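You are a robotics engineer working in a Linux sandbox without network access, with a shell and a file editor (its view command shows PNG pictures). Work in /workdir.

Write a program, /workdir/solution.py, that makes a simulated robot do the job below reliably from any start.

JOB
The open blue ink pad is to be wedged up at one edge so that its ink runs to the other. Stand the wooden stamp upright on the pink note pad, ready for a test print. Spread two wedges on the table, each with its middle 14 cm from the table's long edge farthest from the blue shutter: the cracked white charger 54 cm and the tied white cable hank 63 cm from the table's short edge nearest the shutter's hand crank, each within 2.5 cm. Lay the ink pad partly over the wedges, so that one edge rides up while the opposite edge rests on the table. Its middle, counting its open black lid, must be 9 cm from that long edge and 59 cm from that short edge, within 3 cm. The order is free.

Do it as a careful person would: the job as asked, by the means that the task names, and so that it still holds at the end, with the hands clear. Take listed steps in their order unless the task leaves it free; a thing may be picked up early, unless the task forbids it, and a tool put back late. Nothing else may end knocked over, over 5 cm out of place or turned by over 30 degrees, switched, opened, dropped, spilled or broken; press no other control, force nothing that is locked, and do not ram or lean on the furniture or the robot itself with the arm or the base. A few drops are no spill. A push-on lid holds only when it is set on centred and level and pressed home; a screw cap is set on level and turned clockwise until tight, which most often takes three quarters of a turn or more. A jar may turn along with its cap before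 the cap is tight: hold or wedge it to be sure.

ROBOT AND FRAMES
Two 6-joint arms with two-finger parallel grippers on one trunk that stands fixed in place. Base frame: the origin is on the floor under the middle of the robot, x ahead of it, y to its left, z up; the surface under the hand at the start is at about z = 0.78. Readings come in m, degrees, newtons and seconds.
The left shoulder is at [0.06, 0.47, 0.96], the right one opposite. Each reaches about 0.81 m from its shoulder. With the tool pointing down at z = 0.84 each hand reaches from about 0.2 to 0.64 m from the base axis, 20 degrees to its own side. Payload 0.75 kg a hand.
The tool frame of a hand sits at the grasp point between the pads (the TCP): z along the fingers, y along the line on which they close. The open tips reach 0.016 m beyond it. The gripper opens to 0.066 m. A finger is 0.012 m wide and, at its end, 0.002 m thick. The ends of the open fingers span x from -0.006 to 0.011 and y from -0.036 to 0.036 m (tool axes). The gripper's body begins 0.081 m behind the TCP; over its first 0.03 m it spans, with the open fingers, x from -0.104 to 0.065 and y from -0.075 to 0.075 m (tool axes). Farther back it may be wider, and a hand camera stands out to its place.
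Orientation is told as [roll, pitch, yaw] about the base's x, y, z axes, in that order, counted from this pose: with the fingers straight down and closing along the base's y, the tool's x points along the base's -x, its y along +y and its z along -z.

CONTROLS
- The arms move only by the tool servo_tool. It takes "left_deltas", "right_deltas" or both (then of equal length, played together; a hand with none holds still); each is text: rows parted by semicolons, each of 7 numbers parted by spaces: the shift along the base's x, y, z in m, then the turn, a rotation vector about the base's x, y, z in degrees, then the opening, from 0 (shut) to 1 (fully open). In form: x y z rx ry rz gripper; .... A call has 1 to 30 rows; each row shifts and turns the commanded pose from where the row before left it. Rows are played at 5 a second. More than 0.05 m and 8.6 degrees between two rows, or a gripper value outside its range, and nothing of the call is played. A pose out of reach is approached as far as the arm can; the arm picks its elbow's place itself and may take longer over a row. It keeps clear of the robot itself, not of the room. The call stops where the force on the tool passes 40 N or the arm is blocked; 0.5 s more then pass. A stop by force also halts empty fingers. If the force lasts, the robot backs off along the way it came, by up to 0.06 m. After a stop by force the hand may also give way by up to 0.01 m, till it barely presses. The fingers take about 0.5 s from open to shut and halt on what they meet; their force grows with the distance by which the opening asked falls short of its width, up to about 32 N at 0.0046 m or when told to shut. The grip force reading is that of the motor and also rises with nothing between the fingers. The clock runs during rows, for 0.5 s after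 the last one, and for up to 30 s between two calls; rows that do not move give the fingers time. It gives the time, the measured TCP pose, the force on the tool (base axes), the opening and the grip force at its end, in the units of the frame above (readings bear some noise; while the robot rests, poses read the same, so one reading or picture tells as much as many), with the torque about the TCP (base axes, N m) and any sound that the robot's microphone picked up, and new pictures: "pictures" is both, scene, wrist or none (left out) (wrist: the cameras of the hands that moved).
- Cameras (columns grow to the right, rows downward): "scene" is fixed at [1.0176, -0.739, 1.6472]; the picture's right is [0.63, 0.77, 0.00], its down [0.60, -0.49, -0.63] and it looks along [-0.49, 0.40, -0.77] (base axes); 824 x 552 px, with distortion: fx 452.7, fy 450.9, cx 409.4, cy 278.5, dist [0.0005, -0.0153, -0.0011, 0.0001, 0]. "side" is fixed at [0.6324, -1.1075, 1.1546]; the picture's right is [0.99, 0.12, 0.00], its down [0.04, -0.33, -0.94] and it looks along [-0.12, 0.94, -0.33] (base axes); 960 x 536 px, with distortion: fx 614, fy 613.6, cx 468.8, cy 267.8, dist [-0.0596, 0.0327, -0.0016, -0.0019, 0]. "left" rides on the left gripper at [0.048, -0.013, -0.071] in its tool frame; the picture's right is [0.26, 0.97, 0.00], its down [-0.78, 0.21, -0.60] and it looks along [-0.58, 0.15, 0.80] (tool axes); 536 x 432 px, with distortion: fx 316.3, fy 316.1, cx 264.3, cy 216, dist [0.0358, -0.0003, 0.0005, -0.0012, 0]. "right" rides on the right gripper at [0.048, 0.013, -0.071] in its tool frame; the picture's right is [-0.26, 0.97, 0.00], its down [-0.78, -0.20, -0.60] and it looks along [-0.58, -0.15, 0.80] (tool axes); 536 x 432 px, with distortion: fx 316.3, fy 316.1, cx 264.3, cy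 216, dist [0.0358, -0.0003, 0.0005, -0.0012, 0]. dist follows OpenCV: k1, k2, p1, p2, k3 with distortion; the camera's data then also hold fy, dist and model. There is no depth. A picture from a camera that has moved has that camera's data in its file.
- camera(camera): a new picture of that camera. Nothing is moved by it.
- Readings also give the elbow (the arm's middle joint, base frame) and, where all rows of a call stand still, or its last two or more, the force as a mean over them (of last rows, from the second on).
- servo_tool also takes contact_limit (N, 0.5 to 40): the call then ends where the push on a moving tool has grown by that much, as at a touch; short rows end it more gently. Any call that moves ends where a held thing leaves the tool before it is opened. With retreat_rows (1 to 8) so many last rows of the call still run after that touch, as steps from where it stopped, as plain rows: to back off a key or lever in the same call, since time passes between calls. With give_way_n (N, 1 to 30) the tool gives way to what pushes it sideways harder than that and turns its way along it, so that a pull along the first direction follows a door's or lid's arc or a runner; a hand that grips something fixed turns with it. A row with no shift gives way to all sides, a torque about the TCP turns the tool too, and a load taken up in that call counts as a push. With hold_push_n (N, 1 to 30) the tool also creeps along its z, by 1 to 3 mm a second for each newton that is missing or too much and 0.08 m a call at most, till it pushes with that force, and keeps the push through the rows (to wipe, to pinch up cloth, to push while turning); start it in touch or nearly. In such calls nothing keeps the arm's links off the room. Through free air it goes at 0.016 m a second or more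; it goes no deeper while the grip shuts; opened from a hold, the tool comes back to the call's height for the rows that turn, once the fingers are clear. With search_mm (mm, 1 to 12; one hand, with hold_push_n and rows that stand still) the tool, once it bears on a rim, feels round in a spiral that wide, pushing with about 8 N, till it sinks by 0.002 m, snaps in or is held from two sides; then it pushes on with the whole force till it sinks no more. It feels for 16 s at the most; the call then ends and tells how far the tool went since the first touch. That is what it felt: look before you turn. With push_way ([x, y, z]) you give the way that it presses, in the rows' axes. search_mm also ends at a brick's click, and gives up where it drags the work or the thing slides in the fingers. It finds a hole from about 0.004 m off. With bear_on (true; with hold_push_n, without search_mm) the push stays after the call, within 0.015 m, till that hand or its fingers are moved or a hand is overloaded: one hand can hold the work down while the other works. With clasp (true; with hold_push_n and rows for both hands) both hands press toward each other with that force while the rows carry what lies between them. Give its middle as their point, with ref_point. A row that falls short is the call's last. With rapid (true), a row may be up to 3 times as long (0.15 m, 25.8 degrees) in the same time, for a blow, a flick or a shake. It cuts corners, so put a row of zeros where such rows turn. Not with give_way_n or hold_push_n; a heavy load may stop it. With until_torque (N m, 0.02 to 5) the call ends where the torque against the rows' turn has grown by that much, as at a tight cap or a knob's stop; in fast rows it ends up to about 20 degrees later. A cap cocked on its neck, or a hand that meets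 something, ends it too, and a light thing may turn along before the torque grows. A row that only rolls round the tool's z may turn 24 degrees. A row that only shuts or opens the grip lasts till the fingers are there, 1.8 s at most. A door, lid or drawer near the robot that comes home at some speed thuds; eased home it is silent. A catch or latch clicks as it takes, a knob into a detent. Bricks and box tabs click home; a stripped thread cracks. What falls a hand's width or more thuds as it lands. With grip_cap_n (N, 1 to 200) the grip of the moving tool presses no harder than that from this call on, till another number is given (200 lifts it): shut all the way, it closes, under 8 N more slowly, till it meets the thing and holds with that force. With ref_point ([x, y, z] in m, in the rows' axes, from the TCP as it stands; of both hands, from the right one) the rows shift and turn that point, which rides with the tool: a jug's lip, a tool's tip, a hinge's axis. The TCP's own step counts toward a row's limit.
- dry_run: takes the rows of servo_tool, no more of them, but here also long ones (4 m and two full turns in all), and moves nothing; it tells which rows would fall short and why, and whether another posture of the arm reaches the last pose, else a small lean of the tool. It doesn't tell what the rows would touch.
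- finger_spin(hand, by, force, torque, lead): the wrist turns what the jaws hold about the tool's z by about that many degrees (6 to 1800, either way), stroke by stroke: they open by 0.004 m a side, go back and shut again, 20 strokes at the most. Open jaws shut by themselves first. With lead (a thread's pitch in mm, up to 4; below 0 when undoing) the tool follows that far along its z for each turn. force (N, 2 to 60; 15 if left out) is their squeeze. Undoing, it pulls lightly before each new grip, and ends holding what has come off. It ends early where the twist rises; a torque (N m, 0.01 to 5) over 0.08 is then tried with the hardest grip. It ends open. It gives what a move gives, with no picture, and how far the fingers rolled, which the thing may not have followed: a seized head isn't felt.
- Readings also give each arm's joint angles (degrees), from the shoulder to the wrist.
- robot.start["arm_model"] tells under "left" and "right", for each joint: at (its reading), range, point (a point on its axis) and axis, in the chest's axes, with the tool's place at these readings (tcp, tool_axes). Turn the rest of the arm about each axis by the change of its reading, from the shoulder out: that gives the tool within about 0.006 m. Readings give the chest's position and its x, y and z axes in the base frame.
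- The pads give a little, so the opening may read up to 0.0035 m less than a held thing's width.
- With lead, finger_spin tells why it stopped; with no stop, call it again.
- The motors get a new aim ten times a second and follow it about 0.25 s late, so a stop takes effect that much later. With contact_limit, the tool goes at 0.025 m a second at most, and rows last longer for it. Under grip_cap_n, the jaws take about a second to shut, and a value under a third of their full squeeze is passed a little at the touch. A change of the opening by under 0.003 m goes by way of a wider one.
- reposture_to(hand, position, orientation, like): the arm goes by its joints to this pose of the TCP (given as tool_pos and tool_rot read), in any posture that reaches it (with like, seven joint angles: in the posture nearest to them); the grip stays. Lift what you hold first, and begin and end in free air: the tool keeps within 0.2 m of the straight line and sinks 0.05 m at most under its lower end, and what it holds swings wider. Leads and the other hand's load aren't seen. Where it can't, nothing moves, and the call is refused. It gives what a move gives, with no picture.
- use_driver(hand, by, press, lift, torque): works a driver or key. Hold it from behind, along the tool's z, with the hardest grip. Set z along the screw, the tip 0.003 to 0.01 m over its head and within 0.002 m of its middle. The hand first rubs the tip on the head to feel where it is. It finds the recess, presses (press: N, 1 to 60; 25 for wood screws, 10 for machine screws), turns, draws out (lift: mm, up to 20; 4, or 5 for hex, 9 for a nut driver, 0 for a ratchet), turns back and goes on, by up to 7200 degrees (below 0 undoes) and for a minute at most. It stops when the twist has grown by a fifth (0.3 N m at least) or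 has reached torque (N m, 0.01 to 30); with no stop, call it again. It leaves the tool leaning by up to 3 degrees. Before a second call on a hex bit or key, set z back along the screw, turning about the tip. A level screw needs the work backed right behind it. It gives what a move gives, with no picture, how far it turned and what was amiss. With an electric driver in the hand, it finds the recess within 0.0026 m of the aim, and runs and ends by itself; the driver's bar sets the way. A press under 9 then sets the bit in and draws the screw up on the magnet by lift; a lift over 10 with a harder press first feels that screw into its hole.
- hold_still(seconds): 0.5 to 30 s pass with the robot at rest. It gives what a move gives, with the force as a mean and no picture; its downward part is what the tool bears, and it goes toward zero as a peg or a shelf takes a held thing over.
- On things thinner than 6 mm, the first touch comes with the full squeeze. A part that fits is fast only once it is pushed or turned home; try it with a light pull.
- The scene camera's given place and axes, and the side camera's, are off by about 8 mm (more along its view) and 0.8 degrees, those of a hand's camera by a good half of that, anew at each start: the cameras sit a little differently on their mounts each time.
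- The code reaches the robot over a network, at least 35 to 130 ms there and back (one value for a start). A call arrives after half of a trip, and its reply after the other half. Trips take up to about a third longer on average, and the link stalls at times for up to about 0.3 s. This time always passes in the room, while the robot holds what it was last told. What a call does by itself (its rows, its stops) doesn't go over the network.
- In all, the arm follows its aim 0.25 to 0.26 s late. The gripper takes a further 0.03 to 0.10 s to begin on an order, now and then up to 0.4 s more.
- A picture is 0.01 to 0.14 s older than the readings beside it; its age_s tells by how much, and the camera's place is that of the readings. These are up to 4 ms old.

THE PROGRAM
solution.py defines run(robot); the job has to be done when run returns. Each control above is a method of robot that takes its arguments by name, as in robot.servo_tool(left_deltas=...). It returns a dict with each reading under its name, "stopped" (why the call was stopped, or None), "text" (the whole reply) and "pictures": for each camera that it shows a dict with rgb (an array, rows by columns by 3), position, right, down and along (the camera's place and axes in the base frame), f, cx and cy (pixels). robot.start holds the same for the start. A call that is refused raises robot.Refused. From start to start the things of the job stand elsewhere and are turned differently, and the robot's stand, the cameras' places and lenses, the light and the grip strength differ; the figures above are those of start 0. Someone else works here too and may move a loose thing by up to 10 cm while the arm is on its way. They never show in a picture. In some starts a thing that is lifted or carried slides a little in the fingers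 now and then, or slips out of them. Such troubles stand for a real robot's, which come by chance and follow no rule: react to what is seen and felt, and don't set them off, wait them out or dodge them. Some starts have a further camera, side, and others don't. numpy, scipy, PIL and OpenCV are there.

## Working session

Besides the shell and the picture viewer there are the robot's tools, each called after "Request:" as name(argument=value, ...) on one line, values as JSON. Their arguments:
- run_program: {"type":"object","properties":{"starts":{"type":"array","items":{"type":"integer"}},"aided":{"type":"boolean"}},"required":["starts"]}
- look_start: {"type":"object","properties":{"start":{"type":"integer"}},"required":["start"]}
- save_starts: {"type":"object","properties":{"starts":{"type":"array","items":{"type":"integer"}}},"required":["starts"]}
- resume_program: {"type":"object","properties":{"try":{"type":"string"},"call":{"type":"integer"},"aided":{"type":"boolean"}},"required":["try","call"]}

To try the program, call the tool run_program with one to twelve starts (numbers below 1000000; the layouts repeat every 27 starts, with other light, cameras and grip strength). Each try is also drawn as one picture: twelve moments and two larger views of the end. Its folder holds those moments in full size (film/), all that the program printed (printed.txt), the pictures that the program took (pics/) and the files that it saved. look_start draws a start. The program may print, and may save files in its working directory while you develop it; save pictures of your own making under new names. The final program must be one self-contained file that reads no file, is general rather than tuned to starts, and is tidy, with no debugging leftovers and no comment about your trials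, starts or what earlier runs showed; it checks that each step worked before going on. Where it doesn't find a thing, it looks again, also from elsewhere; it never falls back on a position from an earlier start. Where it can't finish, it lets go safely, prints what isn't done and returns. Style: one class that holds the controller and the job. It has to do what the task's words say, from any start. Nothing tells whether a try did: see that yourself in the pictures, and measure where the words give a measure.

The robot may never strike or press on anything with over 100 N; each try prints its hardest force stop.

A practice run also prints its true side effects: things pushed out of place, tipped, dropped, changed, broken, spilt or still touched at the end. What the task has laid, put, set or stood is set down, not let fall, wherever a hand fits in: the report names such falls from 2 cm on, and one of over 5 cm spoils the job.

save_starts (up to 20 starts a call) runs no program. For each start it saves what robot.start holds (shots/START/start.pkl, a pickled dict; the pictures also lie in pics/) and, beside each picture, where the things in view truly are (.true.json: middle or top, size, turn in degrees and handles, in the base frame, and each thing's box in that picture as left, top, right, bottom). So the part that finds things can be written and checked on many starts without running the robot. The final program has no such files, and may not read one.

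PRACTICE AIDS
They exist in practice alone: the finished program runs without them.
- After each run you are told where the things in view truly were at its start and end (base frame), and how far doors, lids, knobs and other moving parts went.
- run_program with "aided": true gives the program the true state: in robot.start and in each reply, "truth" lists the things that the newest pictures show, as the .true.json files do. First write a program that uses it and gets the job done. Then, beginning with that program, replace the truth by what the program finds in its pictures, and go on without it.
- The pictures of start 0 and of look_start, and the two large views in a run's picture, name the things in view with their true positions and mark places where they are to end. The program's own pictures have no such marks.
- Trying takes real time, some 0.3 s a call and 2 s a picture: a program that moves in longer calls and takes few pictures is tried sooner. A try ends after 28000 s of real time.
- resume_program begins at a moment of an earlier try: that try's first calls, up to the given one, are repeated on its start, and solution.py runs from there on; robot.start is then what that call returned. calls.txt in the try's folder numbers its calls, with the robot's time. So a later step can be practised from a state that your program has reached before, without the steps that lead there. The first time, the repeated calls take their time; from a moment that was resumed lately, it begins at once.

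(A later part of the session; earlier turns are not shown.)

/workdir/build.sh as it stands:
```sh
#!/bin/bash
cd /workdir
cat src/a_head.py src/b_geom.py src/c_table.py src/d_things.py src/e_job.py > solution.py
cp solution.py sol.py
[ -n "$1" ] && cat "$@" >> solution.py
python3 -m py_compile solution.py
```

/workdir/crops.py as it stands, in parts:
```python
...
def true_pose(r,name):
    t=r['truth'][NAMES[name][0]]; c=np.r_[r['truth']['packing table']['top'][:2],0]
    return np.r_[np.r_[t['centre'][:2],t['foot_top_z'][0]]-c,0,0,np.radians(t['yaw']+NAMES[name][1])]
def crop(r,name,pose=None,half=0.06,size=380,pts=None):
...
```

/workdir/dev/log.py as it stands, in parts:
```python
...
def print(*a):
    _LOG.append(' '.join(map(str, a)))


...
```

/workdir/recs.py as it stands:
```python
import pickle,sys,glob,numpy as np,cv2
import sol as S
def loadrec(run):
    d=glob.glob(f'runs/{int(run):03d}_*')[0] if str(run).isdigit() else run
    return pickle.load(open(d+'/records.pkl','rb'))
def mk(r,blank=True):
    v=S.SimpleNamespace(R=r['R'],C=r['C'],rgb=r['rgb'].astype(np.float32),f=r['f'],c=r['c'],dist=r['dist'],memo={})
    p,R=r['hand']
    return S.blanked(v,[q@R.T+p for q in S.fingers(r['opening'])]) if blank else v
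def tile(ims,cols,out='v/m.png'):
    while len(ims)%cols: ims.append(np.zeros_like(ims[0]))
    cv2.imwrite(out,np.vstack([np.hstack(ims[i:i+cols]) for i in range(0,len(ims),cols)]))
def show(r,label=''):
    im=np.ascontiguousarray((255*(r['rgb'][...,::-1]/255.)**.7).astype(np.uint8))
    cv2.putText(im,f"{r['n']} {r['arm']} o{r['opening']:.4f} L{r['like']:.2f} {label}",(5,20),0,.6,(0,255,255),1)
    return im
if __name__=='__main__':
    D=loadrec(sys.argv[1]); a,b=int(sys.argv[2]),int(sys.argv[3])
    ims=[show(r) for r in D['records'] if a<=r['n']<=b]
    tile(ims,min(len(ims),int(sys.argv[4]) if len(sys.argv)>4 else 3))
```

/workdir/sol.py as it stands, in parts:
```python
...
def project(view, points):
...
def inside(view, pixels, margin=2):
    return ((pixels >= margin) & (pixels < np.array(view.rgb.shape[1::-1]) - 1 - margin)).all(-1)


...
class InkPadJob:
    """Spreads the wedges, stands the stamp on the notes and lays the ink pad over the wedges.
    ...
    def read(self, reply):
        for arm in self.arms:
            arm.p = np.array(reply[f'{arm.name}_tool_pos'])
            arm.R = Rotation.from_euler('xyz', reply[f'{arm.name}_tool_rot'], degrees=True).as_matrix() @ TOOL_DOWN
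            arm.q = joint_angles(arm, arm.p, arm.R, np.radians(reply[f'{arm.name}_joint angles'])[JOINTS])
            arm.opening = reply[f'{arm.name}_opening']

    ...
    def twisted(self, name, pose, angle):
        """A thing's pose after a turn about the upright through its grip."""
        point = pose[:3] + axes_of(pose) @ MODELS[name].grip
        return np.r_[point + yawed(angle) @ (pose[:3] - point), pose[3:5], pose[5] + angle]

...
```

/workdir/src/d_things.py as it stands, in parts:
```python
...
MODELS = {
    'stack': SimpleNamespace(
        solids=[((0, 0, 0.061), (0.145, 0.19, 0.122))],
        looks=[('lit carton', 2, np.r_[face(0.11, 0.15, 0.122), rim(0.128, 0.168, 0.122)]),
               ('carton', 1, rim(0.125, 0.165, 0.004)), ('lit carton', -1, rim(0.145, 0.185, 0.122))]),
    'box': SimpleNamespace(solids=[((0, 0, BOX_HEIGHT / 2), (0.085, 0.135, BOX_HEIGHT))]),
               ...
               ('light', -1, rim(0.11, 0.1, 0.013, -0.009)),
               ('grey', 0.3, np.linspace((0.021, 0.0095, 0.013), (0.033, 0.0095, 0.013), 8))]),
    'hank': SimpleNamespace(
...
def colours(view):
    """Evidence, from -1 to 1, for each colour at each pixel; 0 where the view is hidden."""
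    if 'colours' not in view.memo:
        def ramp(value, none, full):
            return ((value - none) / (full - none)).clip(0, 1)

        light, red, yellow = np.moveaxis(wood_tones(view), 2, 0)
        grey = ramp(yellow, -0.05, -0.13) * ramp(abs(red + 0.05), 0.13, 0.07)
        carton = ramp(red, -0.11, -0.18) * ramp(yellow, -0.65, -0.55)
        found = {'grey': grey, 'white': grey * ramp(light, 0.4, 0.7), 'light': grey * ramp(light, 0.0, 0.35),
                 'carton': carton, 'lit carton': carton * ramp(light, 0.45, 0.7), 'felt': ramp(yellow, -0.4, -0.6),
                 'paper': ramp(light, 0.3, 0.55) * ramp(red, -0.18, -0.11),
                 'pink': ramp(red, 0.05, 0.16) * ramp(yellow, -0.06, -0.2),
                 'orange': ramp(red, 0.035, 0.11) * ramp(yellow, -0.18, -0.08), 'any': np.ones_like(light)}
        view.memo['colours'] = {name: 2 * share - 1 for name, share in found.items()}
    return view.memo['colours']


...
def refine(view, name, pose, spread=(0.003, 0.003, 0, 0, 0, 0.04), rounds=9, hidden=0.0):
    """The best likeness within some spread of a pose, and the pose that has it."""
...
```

View /workdir/v/m.png

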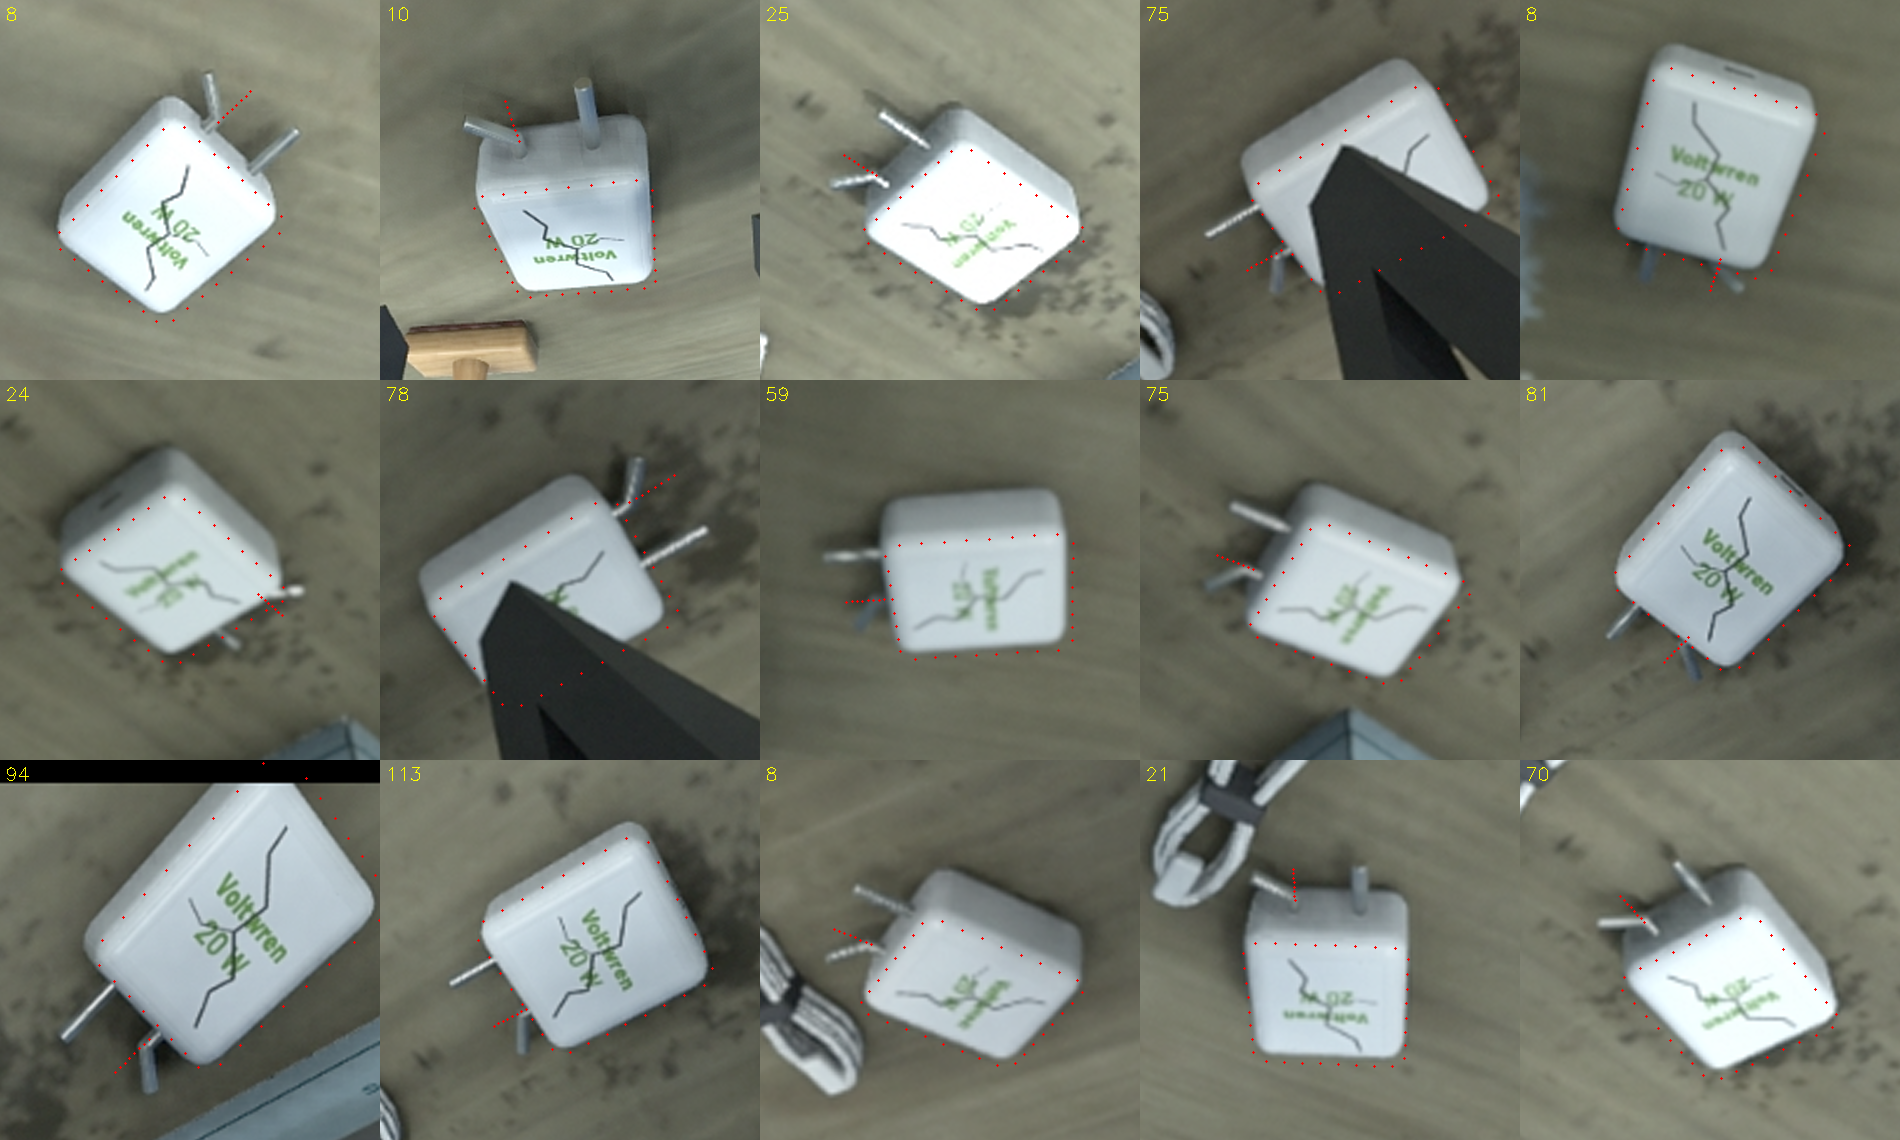

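```bash
cd /workdir && python3 - <<'EOF'
s=open('src/d_things.py').read()
a="""               ('grey', 0.3, np.linspace((0.021, 0.0095, 0.013), (0.033, 0.0095, 0.013), 8))]),"""
b="""               ('metal', 0.7, np.r_[np.linspace((0.024, -0.0095, 0.013), (0.033, -0.0095, 0.013), 6),
                                    np.linspace((0.024, 0.011, 0.013), (0.031, 0.0175, 0.013), 6)])]),"""
assert a in s
s=s.replace(a,b)
a="""'any': np.ones_like(light)}"""
b="""'any': np.ones_like(light),
                 'metal': cv2.dilate(grey, np.ones((3, 3)))}"""
s=s.replace(a,b)
open('src/d_things.py','w').write(s)
EOF
./build.sh; cat > t20.py <<'EOF'
import recs, numpy as np, sol as S, glob, sys
from crops import true_pose, crop
ims=[]; out=[]
for run in sorted(glob.glob('runs/01[05]_*'))+sys.argv[1:]:
    D=recs.loadrec(run)
    for r in D['records']:
        if r['load'] or r['like']<.7 or 'cracked wall charger' not in r['truth']: continue
        v=recs.mk(r); t=true_pose(r,'charger')
        if 'pad' in r['poses'] and np.linalg.norm(r['poses']['pad'][:2]-t[:2])<.12: continue
        if not S.inside(v,S.project(v,t[:3]),60) or np.linalg.norm(t[:3]-v.C)>.3: continue
        f0,p0=S.refine(v,'charger',t)
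        if f0<.3: continue
        fs=[]
        for a in (np.pi,np.pi/2,-np.pi/2):
            fs.append(S.refine(v,'charger',S.InkPadJob.twisted(None,'charger',p0,a))[0])
        out.append(f0-max(fs))
        print(run[5:],r['n'],'%.2f'%f0,np.round(f0-np.array(fs),2),np.round(1000*(p0-t)[:2]),'%.0f'%np.degrees(p0[5]-t[5]))
        if len(ims)<15 and r['n']%2: ims.append(crop(r,'charger',p0,pts=S.MODELS['charger'].looks[-1][2]))
recs.tile(ims,5); print(np.sort(np.round(out,2)))
EOF
python3 t20.py
```

```text
010_start7 8 0.91 [0.24 0.38 0.38] [-2. -1.] 1
010_start7 10 0.52 [-0.02  0.24  0.17] [ 3. -3.] -2
010_start7 17 0.91 [0.25 0.4  0.4 ] [-2. -1.] 2
010_start7 19 0.54 [-0.    0.26  0.19] [ 3. -3.] -1
010_start7 26 0.91 [0.24 0.39 0.39] [-1. -1.] 1
010_start7 28 0.55 [0.   0.27 0.19] [ 3. -2.] -0
010_start7 35 0.91 [0.24 0.39 0.39] [-2. -1.] 1
010_start7 37 0.51 [0.01 0.25 0.16] [ 3. -3.] -1
010_start7 44 0.91 [0.25 0.38 0.38] [-2. -1.] 2
010_start7 46 0.57 [0.01 0.27 0.19] [ 3. -2.] -2
010_start7 60 0.91 [0.25 0.37 0.34] [-2. -3.] -1
010_start7 64 0.81 [0.23 0.35 0.32] [-2. -1.] 1
010_start7 73 0.84 [0.21 0.36 0.34] [-2. -3.] -0
010_start7 92 0.87 [0.23 0.38 0.38] [-2. -2.] -2
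010_start7 118 0.77 [0.24 0.28 0.17] [-2. -1.] -1
015_start1 8 0.86 [0.1  0.36 0.36] [-2. -1.] 3
015_start1 10 0.63 [-0.06  0.28  0.28] [-1. -0.] 4
015_start1 25 0.80 [0.08 0.26 0.41] [-0. -1.] 2
015_start1 29 0.81 [0.24 0.22 0.37] [-0.  1.] -0
015_start1 31 0.73 [0.16 0.29 0.27] [0. 1.] -0
015_start1 48 0.79 [0.23 0.27 0.35] [ 0. -1.] 2
015_start1 75 0.65 [0.24 0.21 0.34] [-0.  0.] 1
015_start10 59 0.90 [0.24 0.15 0.3 ] [-2. -0.] -0
015_start10 61 0.77 [0.23 0.   0.13] [0. 0.] 1
015_start10 75 0.91 [0.15 0.28 0.42] [ 0. -3.] 2
015_start10 79 0.69 [0.24 0.31 0.31] [ 0. -1.] 0
015_start10 81 0.80 [0.23 0.35 0.35] [-0. -1.] 1
015_start10 83 0.78 [0.23 0.37 0.37] [-1. -0.] 0
015_start10 113 0.82 [0.22 0.34 0.34] [-0. -1.] 2
015_start10 117 0.62 [0.18 0.18 0.17] [-0. -3.] 1
015_start5 10 0.73 [0.13 0.06 0.12] [-0. -0.] 4
015_start5 21 0.90 [-0.03  0.39  0.4 ] [-2. -1.] 2
015_start5 25 0.89 [-0.03  0.39  0.39] [-1. -2.] 1
015_start5 27 0.56 [0.02 0.16 0.14] [-2. -1.] 3
015_start5 52 0.84 [0.21 0.34 0.33] [-1. -0.] 2
015_start5 97 0.65 [0.24 0.17 0.29] [-1. -0.] 2
015_start7 8 0.87 [0.24 0.4  0.4 ] [-2. -1.] 1
015_start7 10 0.56 [-0.    0.24  0.17] [ 3. -3.] -1
015_start7 28 0.79 [0.24 0.31 0.29] [-1. -1.] -0
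015_start7 51 0.84 [0.24 0.34 0.32] [-1. -1.] -0
015_start7 78 0.68 [0.24 0.3  0.18] [-1. -2.] -1
[-0.06 -0.03 -0.03 -0.02 -0.   -0.    0.   -0.    0.01  0.01  0.02  0.06
  0.08  0.1   0.15  0.15  0.16  0.17  0.17  0.17  0.18  0.21  0.21  0.21
  0.22  0.22  0.23  0.23  0.23  0.23  0.23  0.24  0.24  0.24  0.24  0.24
  0.24  0.24  0.25  0.25  0.25]
```

View /workdir/v/m.png

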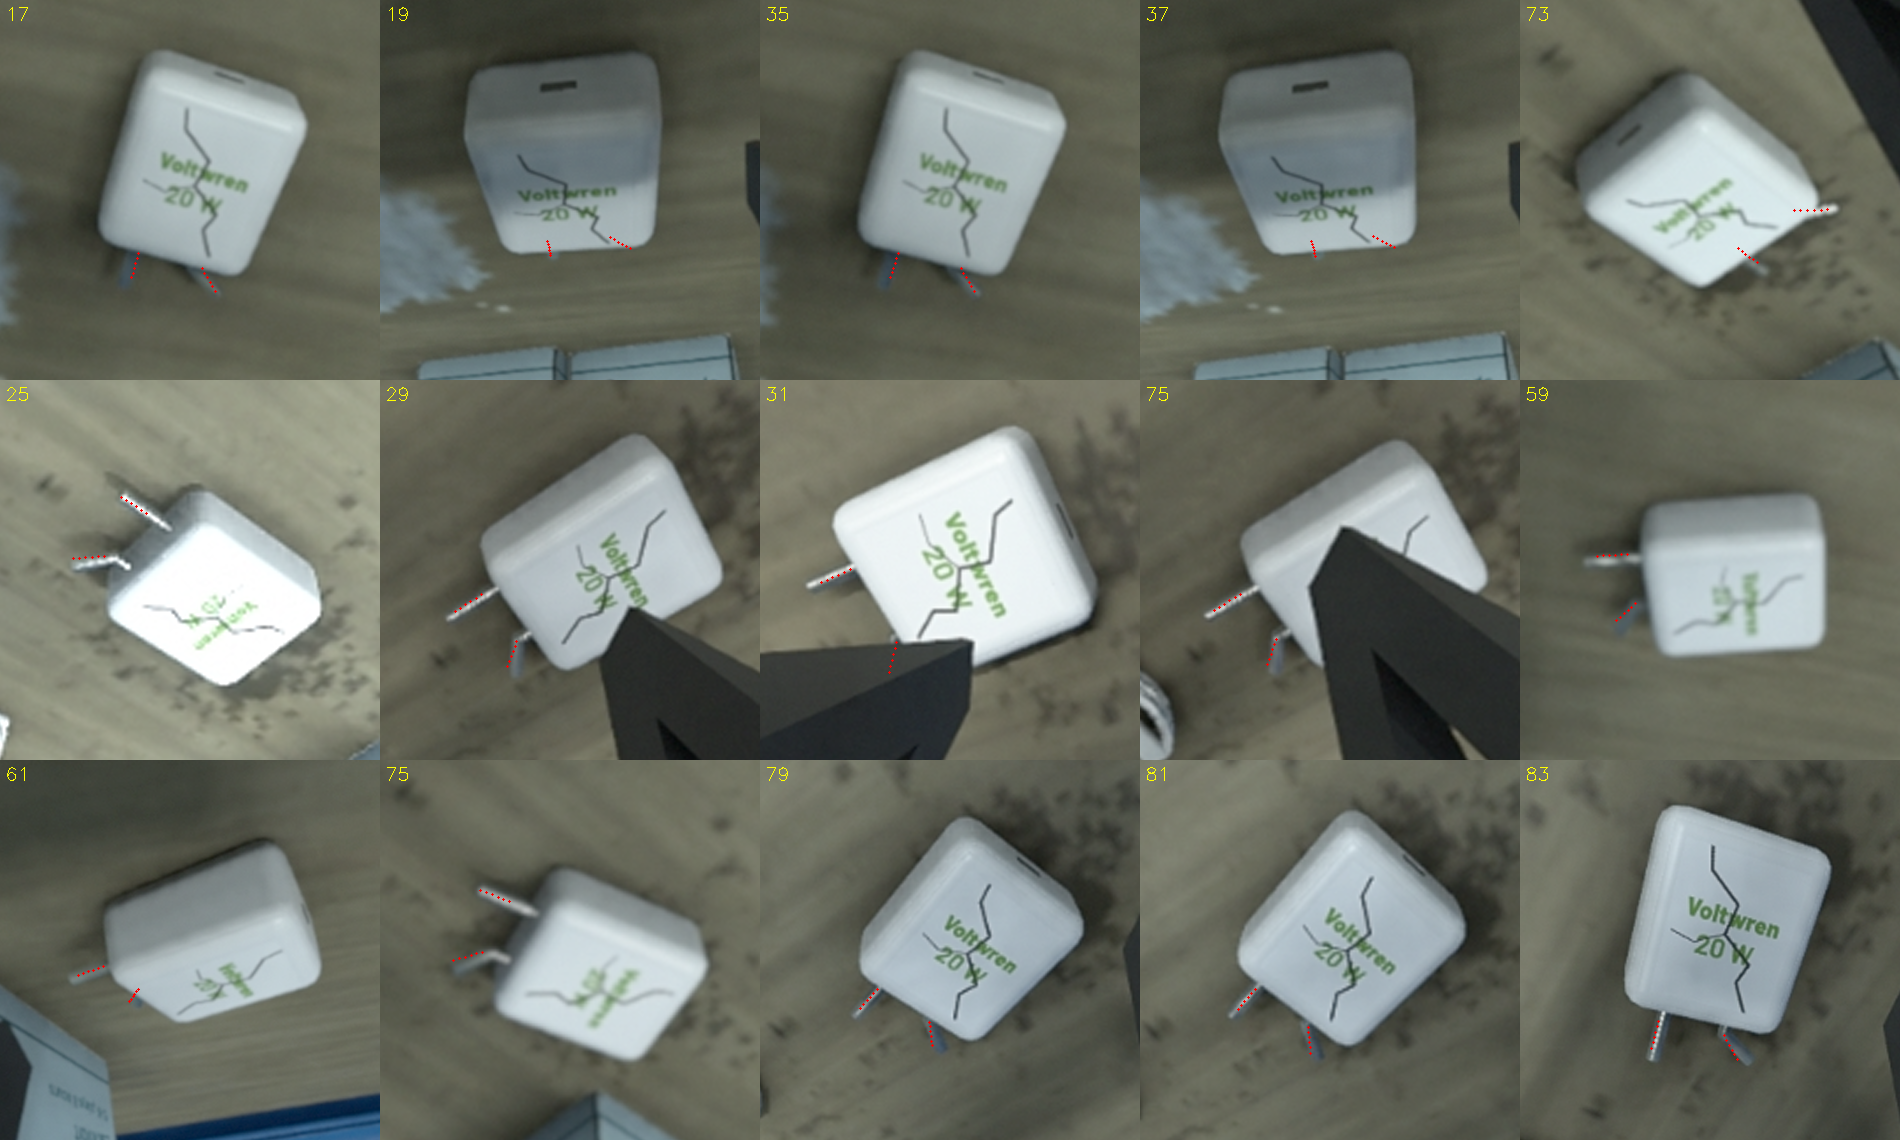

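```bash
cd /workdir && cat build.sh && wc -l src/*.py dev/*.py && cat src/a_head.py src/b_geom.py
```

```text
#!/bin/bash
cd /workdir
cat src/a_head.py src/b_geom.py src/c_table.py src/d_things.py src/e_job.py > solution.py
cp solution.py sol.py
[ -n "$1" ] && cat "$@" >> solution.py
python3 -m py_compile solution.py
   36 src/a_head.py
  116 src/b_geom.py
  223 src/c_table.py
  214 src/d_things.py
  588 src/e_job.py
  137 dev/log.py
 1314 total
from collections import Counter
from itertools import product
from types import SimpleNamespace

import cv2
import numpy as np
from scipy.ndimage import map_coordinates
from scipy.optimize import least_squares, minimize
from scipy.spatial.transform import Rotation

TABLE_Z = 0.78
TABLE = np.array([0.76, 1.22])
MAP_STEP = 0.002
UP = np.array([0.0, 0.0, 1.0])
TOOL_DOWN = np.diag([-1.0, 1.0, -1.0])
FULL_OPENING = 0.066
TIP = np.array([0.003, 0.0, 0.016])
JOINTS = [0, 1, 3, 4, 5, 6]
FRICTION_LAG = np.radians([0.17, 0.85, 0.3, 0.2, 0.27, 0.25])

REACH = 0.597
HAND_LENGTH = 0.2
BOX_HEIGHT = 0.061
PAD_TILT = np.radians(16.5)
FOUND = 0.4
UNSEEN = 0.6

# Where the middles belong, in the table's frame: its origin is under the table's middle, its axes are the base's.
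CORNER = TABLE / 2 * (-1, 1)
TARGETS = {'charger': CORNER + (0.14, -0.54), 'hank': CORNER + (0.14, -0.63), 'pad': CORNER + (0.09, -0.59)}

# The x of the edge on which each wedge is to bear the tilted pad, and how far ahead of the pad's foot that is.
CRESTS = {'charger': TARGETS['charger'][0] - 0.017, 'hank': TARGETS['hank'][0] - 0.053}
SPANS = {'charger': 0.09, 'hank': 0.054}
SUPPORTS = {'pad': ('charger', 'hank'), 'stamp': ('notes',), 'charger': (), 'hank': ()}


# ---------------------------------------------------------------- geometry

def first(pair):
    return pair[0]


def turn(vector):
    return cv2.Rodrigues(np.asarray(vector, float))[0]


def yawed(angle):
    return turn(UP * angle)


def turn_between(a, b):
    """Rotation vector that takes orientation a to orientation b."""
    return Rotation.from_matrix(b @ a.T).as_rotvec()


def grid(low, high, step, z):
    x, y = np.meshgrid(np.arange(low[0], high[0], step), np.arange(low[1], high[1], step), indexing='ij')
    return np.stack([x, y, np.full_like(x, z)], -1)


def tool_pose(arm, q):
    """TCP position, tool axes and Jacobian for the joint angles q."""
    R, t, axes, points = np.eye(3), np.zeros(3), [], []
    for axis, point, angle in zip(arm.axes, arm.points, q - arm.q0):
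        axes.append(R @ axis)
        points.append(R @ point + t)
        joint = turn(axis * angle)
        t, R = t + R @ (point - joint @ point), R @ joint
    p = R @ arm.p0 + t
    return p, R @ arm.R0, np.c_[np.cross(axes, p - np.array(points)), axes].T


def joint_angles(arm, p, R, q):
    """Joint angles near q that put the tool at the pose, or as near to it as they get."""
    for _ in range(40):
        at, axes, jacobian = tool_pose(arm, q)
        miss = np.r_[p - at, turn_between(axes, R)]
        if abs(miss).max() < 1e-5:
            break
        step = jacobian.T @ np.linalg.solve(jacobian @ jacobian.T + 1e-4 * np.eye(6), miss)
        q = q + step * min(1.0, 0.4 / abs(step).max())
        q[2] = max(q[2], 0.4)
    return q


def error_kernel(arm, postures, others):
    """Covariance between the errors of the read tool pose in two lists of postures."""
    def causes(q):
        _, R, jacobian = tool_pose(arm, q)
        return np.c_[jacobian * (0.01, 0.01, 0.01, 0.03, 0.03, 0.03), 0.012 * np.eye(6, 3),
                     np.kron(np.diag([0.008, 0.03]), R)]

    shared = np.concatenate([causes(q) for q in postures]) @ np.concatenate([causes(q) for q in others]).T
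    apart = (np.array(postures)[:, None] - np.array(others)) / (0.6, 0.6, 0.8, 1.0, 1.0, 1.5)
    return shared + np.kron(np.exp(-0.5 * (apart ** 2).sum(2)), np.diag(np.repeat([0.002, 0.008], 3) ** 2))


# ---------------------------------------------------------------- cameras

def make_view(picture):
    u, _, vt = np.linalg.svd(np.array([picture['right'], picture['down'], picture['along']], float).T)
    rgb = np.asarray(picture['rgb'])[..., :3].astype(np.float32)
    return SimpleNamespace(R=u @ vt, C=np.array(picture['position'], float), rgb=rgb, memo={},
                           f=np.array([picture['f'], picture.get('fy', picture['f'])], float),
                           c=np.array([picture['cx'], picture['cy']], float),
                           dist=np.array(picture.get('dist', np.zeros(5)), float))


def moved(view, R, C):
    return SimpleNamespace(**{**vars(view), 'R': R, 'C': C})


def project(view, points):
    local = (np.asarray(points, float) - view.C) @ view.R
    depth = np.maximum(local[..., 2], 1e-3)
    x, y = np.clip(local[..., 0] / depth, -1.6, 1.6), np.clip(local[..., 1] / depth, -1.6, 1.6)
    k1, k2, p1, p2, k3 = view.dist
    r2 = x * x + y * y
    k = 1 + r2 * (k1 + r2 * (k2 + r2 * k3))
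    bent = np.stack([x * k + 2 * p1 * x * y + p2 * (r2 + 2 * x * x), y * k + p1 * (r2 + 2 * y * y) + 2 * p2 * x * y], -1)
    return bent * view.f + view.c


def rays(view, pixels):
    matrix = np.array([[view.f[0], 0, view.c[0]], [0, view.f[1], view.c[1]], [0, 0, 1]])
    flat = cv2.undistortPoints(np.asarray(pixels, float).reshape(-1, 1, 2), matrix, view.dist).reshape(-1, 2)
    return np.c_[flat, np.ones(len(flat))] @ view.R.T


def on_plane(view, pixels, z):
    along = rays(view, pixels)
    return view.C + along * ((z - view.C[2]) / along[:, 2])[:, None]


def inside(view, pixels, margin=2):
    return ((pixels >= margin) & (pixels < np.array(view.rgb.shape[1::-1]) - 1 - margin)).all(-1)


def sample(image, pixels):
    """Values of the image at a two-dimensional array of pixels."""
    pixels = np.asarray(pixels, np.float32)
    return cv2.remap(image, pixels[..., 0], pixels[..., 1], cv2.INTER_LINEAR, borderMode=cv2.BORDER_REPLICATE)


def tones(view, blur=0.6):
    """Log brightness, redness (over green) and yellowness (green over blue) of each pixel."""
    if blur not in view.memo:
        r, g, b = np.moveaxis(np.log(cv2.GaussianBlur(view.rgb, (0, 0), blur) + 6), 2, 0)
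        view.memo[blur] = np.dstack([(r + g + b) / 3, r - g, g - b])
    return view.memo[blur]
```

```bash
cd /workdir && cat src/d_things.py
```

```text
# ---------------------------------------------------------------- the things and how they look

def face(length, width, z, x=0.0, y=0.0):
    """Points that fill a level rectangle."""
    a, b = np.meshgrid(np.linspace(-0.5, 0.5, 6), np.linspace(-0.5, 0.5, 6))
    return np.c_[x + length * a.ravel(), y + width * b.ravel(), np.full(a.size, z)]


def rim(length, width, z, x=0.0, y=0.0):
    """Points along the sides of a level rectangle."""
    share, end = np.linspace(-0.42, 0.42, 8), np.full(8, 0.5)
    return np.c_[x + length * np.r_[share, share, end, -end], y + width * np.r_[end, -end, share, share], np.full(32, z)]


def hoop(length, width, z, x=0.0):
    """Points along a level ellipse."""
    angle = np.arange(16) * np.pi / 8
    return np.c_[x + length / 2 * np.cos(angle), width / 2 * np.sin(angle), np.full(16, z)]


def loops(z):
    return np.r_[hoop(0.038, 0.018, z, -0.022), hoop(0.038, 0.018, z, 0.022)]


# A thing's origin is the middle of its underside, and fingers close along its y. Its solids are (middle, size).
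# Its looks are (colour, weight, points); under a negative weight the points should not show the colour.
MODELS = {
    'stack': SimpleNamespace(
        solids=[((0, 0, 0.061), (0.145, 0.19, 0.122))],
        looks=[('lit carton', 2, np.r_[face(0.11, 0.15, 0.122), rim(0.128, 0.168, 0.122)]),
               ('carton', 1, rim(0.125, 0.165, 0.004)), ('lit carton', -1, rim(0.145, 0.185, 0.122))]),
    'box': SimpleNamespace(solids=[((0, 0, BOX_HEIGHT / 2), (0.085, 0.135, BOX_HEIGHT))]),
    'pad': SimpleNamespace(
        solids=[((0, 0, 0.008), (0.11, 0.144, 0.016))], grip=(0, 0, 0.008), width=0.002, opening=0.036,
        lid_walls=[(0, (0.054, 0.02, 0.004), np.pi / 2), (0, (-0.054, 0.02, 0.004), np.pi / 2), (1, (0, 0.071, 0.004), 0)],
        looks=[('felt', 2, np.r_[face(0.09, 0.05, 0.014, y=-0.037), rim(0.103, 0.063, 0.014, y=-0.037)]),
               ('felt', -1, rim(0.109, 0.069, 0.016, y=-0.037)), ('grey', 1, rim(0.105, 0.065, 0.006, y=0.037))]),
    'sheet': SimpleNamespace(
        solids=[((0, 0, 0), (0.208, 0.146, 0.001))],
        looks=[('paper', 2, np.r_[face(0.17, 0.11, 0), rim(0.196, 0.134, 0)]), ('paper', -1, rim(0.208, 0.146, 0))]),
    'notes': SimpleNamespace(
        solids=[((0, 0, 0.005), (0.076, 0.076, 0.01))],
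        looks=[('pink', 2, np.r_[face(0.06, 0.06, 0.01), rim(0.074, 0.074, 0.01), rim(0.074, 0.074, 0.002)]),
               ('pink', -1, rim(0.11, 0.11, 0.005))]),
    'stamp': SimpleNamespace(
        solids=[((0, 0, 0.01), (0.062, 0.032, 0.02)), ((0, 0, 0.049), (0.031, 0.031, 0.058))],
        grip=(0, 0, 0.062), width=0.031, opening=0.06, skews=(0,),
        looks=[('orange', 2, np.r_[hoop(0.013, 0.013, 0.034), hoop(0.024, 0.024, 0.05), hoop(0.029, 0.029, 0.062),
                                   hoop(0.02, 0.02, 0.072)]),
               ('orange', 1.5, np.r_[rim(0.059, 0.029, 0.018), rim(0.058, 0.028, 0.006)]),
               ('orange', -1, hoop(0.085, 0.085, 0.07))]),
    'charger': SimpleNamespace(
        solids=[((-0.009, 0, 0.013), (0.052, 0.046, 0.026)), ((0.026, 0, 0.013), (0.018, 0.03, 0.006))],
        grip=(-0.009, 0, 0.013), width=0.046, opening=0.066, skews=(0, 0.22, -0.22, 0.44, -0.44),
        crest=rim(0.052, 0.046, 0.026, -0.009),
        looks=[('white', 2, np.r_[face(0.036, 0.03, 0.026, -0.009), rim(0.046, 0.04, 0.025, -0.009)]),
               ('grey', 1, rim(0.049, 0.043, 0.005, -0.009)), ('white', -1, rim(0.055, 0.049, 0.024, -0.009)),
               ('light', -1, rim(0.11, 0.1, 0.013, -0.009)),
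               ('metal', 0.7, np.r_[np.linspace((0.024, -0.0095, 0.013), (0.033, -0.0095, 0.013), 6),
                                    np.linspace((0.024, 0.011, 0.013), (0.031, 0.0175, 0.013), 6)])]),
    'hank': SimpleNamespace(
        solids=[((0, 0, 0.008), (0.088, 0.026, 0.016))],
        grip=(0, 0, 0.008), width=0.02, opening=0.06, skews=(0, 0.25, -0.25, 0.5, -0.5, 0.75, -0.75),
        crest=hoop(0.088, 0.026, 0.016),
        looks=[('light', 2, np.r_[loops(0.013), loops(0.005)]), ('grey', 1, np.r_[loops(0.014), loops(0.003)]),
               ('light', -0.5, face(0.004, 0.012, 0.015)), ('light', -1, rim(0.115, 0.055, 0.008))]),
}


def colours(view):
    """Evidence, from -1 to 1, for each colour at each pixel; 0 where the view is hidden."""
    if 'colours' not in view.memo:
        def ramp(value, none, full):
            return ((value - none) / (full - none)).clip(0, 1)

        light, red, yellow = np.moveaxis(wood_tones(view), 2, 0)
        grey = ramp(yellow, -0.05, -0.13) * ramp(abs(red + 0.05), 0.13, 0.07)
        carton = ramp(red, -0.11, -0.18) * ramp(yellow, -0.65, -0.55)
        found = {'grey': grey, 'white': grey * ramp(light, 0.4, 0.7), 'light': grey * ramp(light, 0.0, 0.35),
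                 'carton': carton, 'lit carton': carton * ramp(light, 0.45, 0.7), 'felt': ramp(yellow, -0.4, -0.6),
                 'paper': ramp(light, 0.3, 0.55) * ramp(red, -0.18, -0.11),
                 'pink': ramp(red, 0.05, 0.16) * ramp(yellow, -0.06, -0.2),
                 'orange': ramp(red, 0.035, 0.11) * ramp(yellow, -0.18, -0.08), 'any': np.ones_like(light),
                 'metal': cv2.dilate(grey, np.ones((3, 3)))}
        view.memo['colours'] = {name: 2 * share - 1 for name, share in found.items()}
    return view.memo['colours']


def blanked(view, bodies):
    """A copy of the view with no evidence where these convex bodies lie."""
    shown = np.ones(view.rgb.shape[:2], np.float32)
    for points in bodies:
        points = points[(points - view.C) @ view.R[:, 2] > 0.015]
        if len(points) > 2:
            cv2.fillConvexPoly(shown, cv2.convexHull(np.round(project(view, points)).astype(np.int32)), 0.0)
    evidence = {name: image * shown for name, image in colours(view).items()}
    return SimpleNamespace(**{**vars(view), 'memo': {**view.memo, 'colours': evidence}})


def axes_of(pose):
    """Axes of a pose, which is (x, y, z, roll, pitch, yaw)."""
    return Rotation.from_euler('xyz', np.asarray(pose)[..., 3:]).as_matrix()


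def likeness(view, name, poses, every=1, hidden=0.0):
    """How well the view shows the thing at each pose, at most 1; hidden is what its unseen parts count for."""
    axes, total = axes_of(poses).transpose(0, 2, 1), 0
    for colour, weight, points in MODELS[name].looks:
        pixels = project(view, poses[:, None, :3] + points[::every] @ axes).astype(np.float32)
        total += weight * cv2.remap(colours(view)[colour], pixels, None, cv2.INTER_LINEAR).mean(1)
        if hidden:
            total += abs(weight) * hidden * (1 - cv2.remap(colours(view)['any'], pixels, None, cv2.INTER_LINEAR).mean(1))
    return total / sum(abs(weight) for _, weight, _ in MODELS[name].looks)


def refine(view, name, pose, spread=(0.003, 0.003, 0, 0, 0, 0.04), rounds=9, hidden=0.0):
    """The best likeness within some spread of a pose, and the pose that has it."""
    random, scatter = np.random.default_rng(0), np.diag(np.square(spread))
    for _ in range(rounds):
        poses = random.multivariate_normal(pose, scatter, 160)
        best = poses[np.argsort(likeness(view, name, poses, hidden=hidden))[-20:]]
        pose, scatter = best.mean(0), 0.3 * scatter + 0.7 * np.cov(best.T)
    return likeness(view, name, pose[None], hidden=hidden)[0], pose


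def search(view, name, low, high, rest):
    """The best likeness of a thing between two corners, and the pose that has it; rest is (z, roll, pitch)."""
    colour, _, points = MODELS[name].looks[0]
    places, middle = grid(low, high, 0.007, rest[0]), axes_of([0, 0, *rest, 0]) @ points.mean(0)
    pixels = project(view, places + middle[2] * UP)
    nearby = sample(cv2.dilate(colours(view)[colour], np.ones((7, 7))), pixels)
    places = places[(nearby > 0.3) & inside(view, pixels)]
    places = places[::len(places) // 1300 + 1]
    poses = np.concatenate([np.c_[places - yawed(yaw) @ (middle * (1, 1, 0)), np.tile((*rest[1:], yaw), (len(places), 1))]
                            for yaw in np.radians(np.arange(0, 360, 15))])
    if len(poses):
        poses = poses[np.argsort(-likeness(view, name, poses, every=3))]
    results = []
    while len(poses) and len(results) < 6:
        results.append(refine(view, name, poses[0], (0.004, 0.004, 0, 0, 0, 0.12)))
        apart = poses - poses[0]
        poses = poses[(np.linalg.norm(apart[:, :2], axis=1) > 0.03) | (np.cos(apart[:, 5]) < 0.75)]
    results = [(fit, pose) for fit, pose in results if (abs(pose[:2]) < TABLE / 2 - 0.02).all()]
    return max(results, key=first, default=(-1.0, None))


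def trace_felt(view, pose):
    """The pad's pose, bettered by the outline of its felt where a close view shows that clearly."""
    corners = np.array([(0.051, -0.006, 0.014), (-0.051, -0.006, 0.014), (-0.051, -0.068, 0.014), (0.051, -0.068, 0.014)])
    lines = np.linspace(corners, np.roll(corners, -1, 0), 26, axis=1)[:, 2:-2]
    inward = outline_normals(view, lines @ axes_of(pose).T + pose[:3])
    pixels = project(view, lines @ axes_of(pose).T + pose[:3])
    shown = sample(cv2.erode(abs(colours(view)['felt']), np.ones((9, 9))), pixels + 8 * inward) > 0
    shown &= inside(view, pixels, 8) & (sample(colours(view)['felt'], pixels + 8 * inward) > 0)
    if (shown.sum(1) < 4).any():
        return pose
    x, share = fit_outline(cv2.GaussianBlur(view.rgb[..., 2] - view.rgb[..., 0], (0, 0), 0.7),
                           lambda x: project(view, lines[shown] @ axes_of(pose + x).T + (pose + x)[:3]),
                           inward[shown], np.repeat([0.02, 0.2], 3), (12, 5, 2.5))
    return pose + x if share > 0.7 else pose


def rest_pad(view, pose):
    """The pad's pose with its tilt, moved along the line of sight onto what it must rest on."""
    _, pose = refine(view, 'pad', pose, (0.004, 0.004, 0.008, 0.05, 0.08, 0.03), rounds=22, hidden=UNSEEN)
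    pose = trace_felt(view, pose)
    pose[3:5] *= np.linalg.norm(pose[3:5]) > 0.07
    sight = pose[:3] + axes_of(pose) @ (0, -0.037, 0.014) - view.C
    lowest = bodies('pad', pose)[0][:, 2].min()
    for level in (TABLE_Z, TABLE_Z + BOX_HEIGHT):
        if abs(lowest - level) < 0.016:
            pose[:3] += sight * (level - lowest) / sight[2]
    return refine(view, 'pad', pose, (0.002, 0.002, 0, 0, 0, 0.02), hidden=UNSEEN)[1]


# ---------------------------------------------------------------- room for the hand

def block(middle, size, step=0.025):
    """Points that fill a box."""
    ticks = [m + s * np.linspace(-0.5, 0.5, int(s / step) + 2) for m, s in zip(middle, size)]
    return np.stack(np.meshgrid(*ticks), -1).reshape(-1, 3)


def bodies(name, pose):
    return [block(*solid) @ axes_of(pose).T + pose[:3] for solid in MODELS[name].solids]


def solids(name, pose):
    return [(pose[:3] + axes_of(pose) @ middle, axes_of(pose), np.array(size) / 2) for middle, size in MODELS[name].solids]


def fingers(opening):
    """Points of each finger in the tool frame."""
    points = np.array([(x, opening / 2 + y, 0.016 - 0.066 * s) for s in np.linspace(0, 1, 8)
                       for x in np.linspace(-0.003 - 0.024 * s, 0.009 + 0.02 * s, 3) for y in (0, 0.002 + 0.028 * s)])
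    return [points, points * (1, -1, 1)]


PALM = np.concatenate([block((0, 0, -0.08), (0.06, 0.15, 0.04)), block((0.054, 0, -0.08), (0.03, 0.05, 0.026)),
                       block((-0.078, 0, -0.118), (0.056, 0.048, 0.044)), block((0, 0, -0.17), (0.07, 0.07, 0.13), 0.035)])


def gap(points, obstacles):
    """Distance from the points to the nearest of the boxes."""
    return min((np.linalg.norm((abs((points - middle) @ axes) - half).clip(0), axis=1).min()
                for middle, axes, half in obstacles), default=1.0)


def hand_gap(p, R, opening, obstacles):
    """Room around a hand; its fingertips may come down to the table."""
    palm = PALM @ R.T + p
    return min(gap(np.r_[np.concatenate(fingers(opening)) @ R.T + p, palm], obstacles), palm[:, 2].min() - TABLE_Z - 0.005)
```

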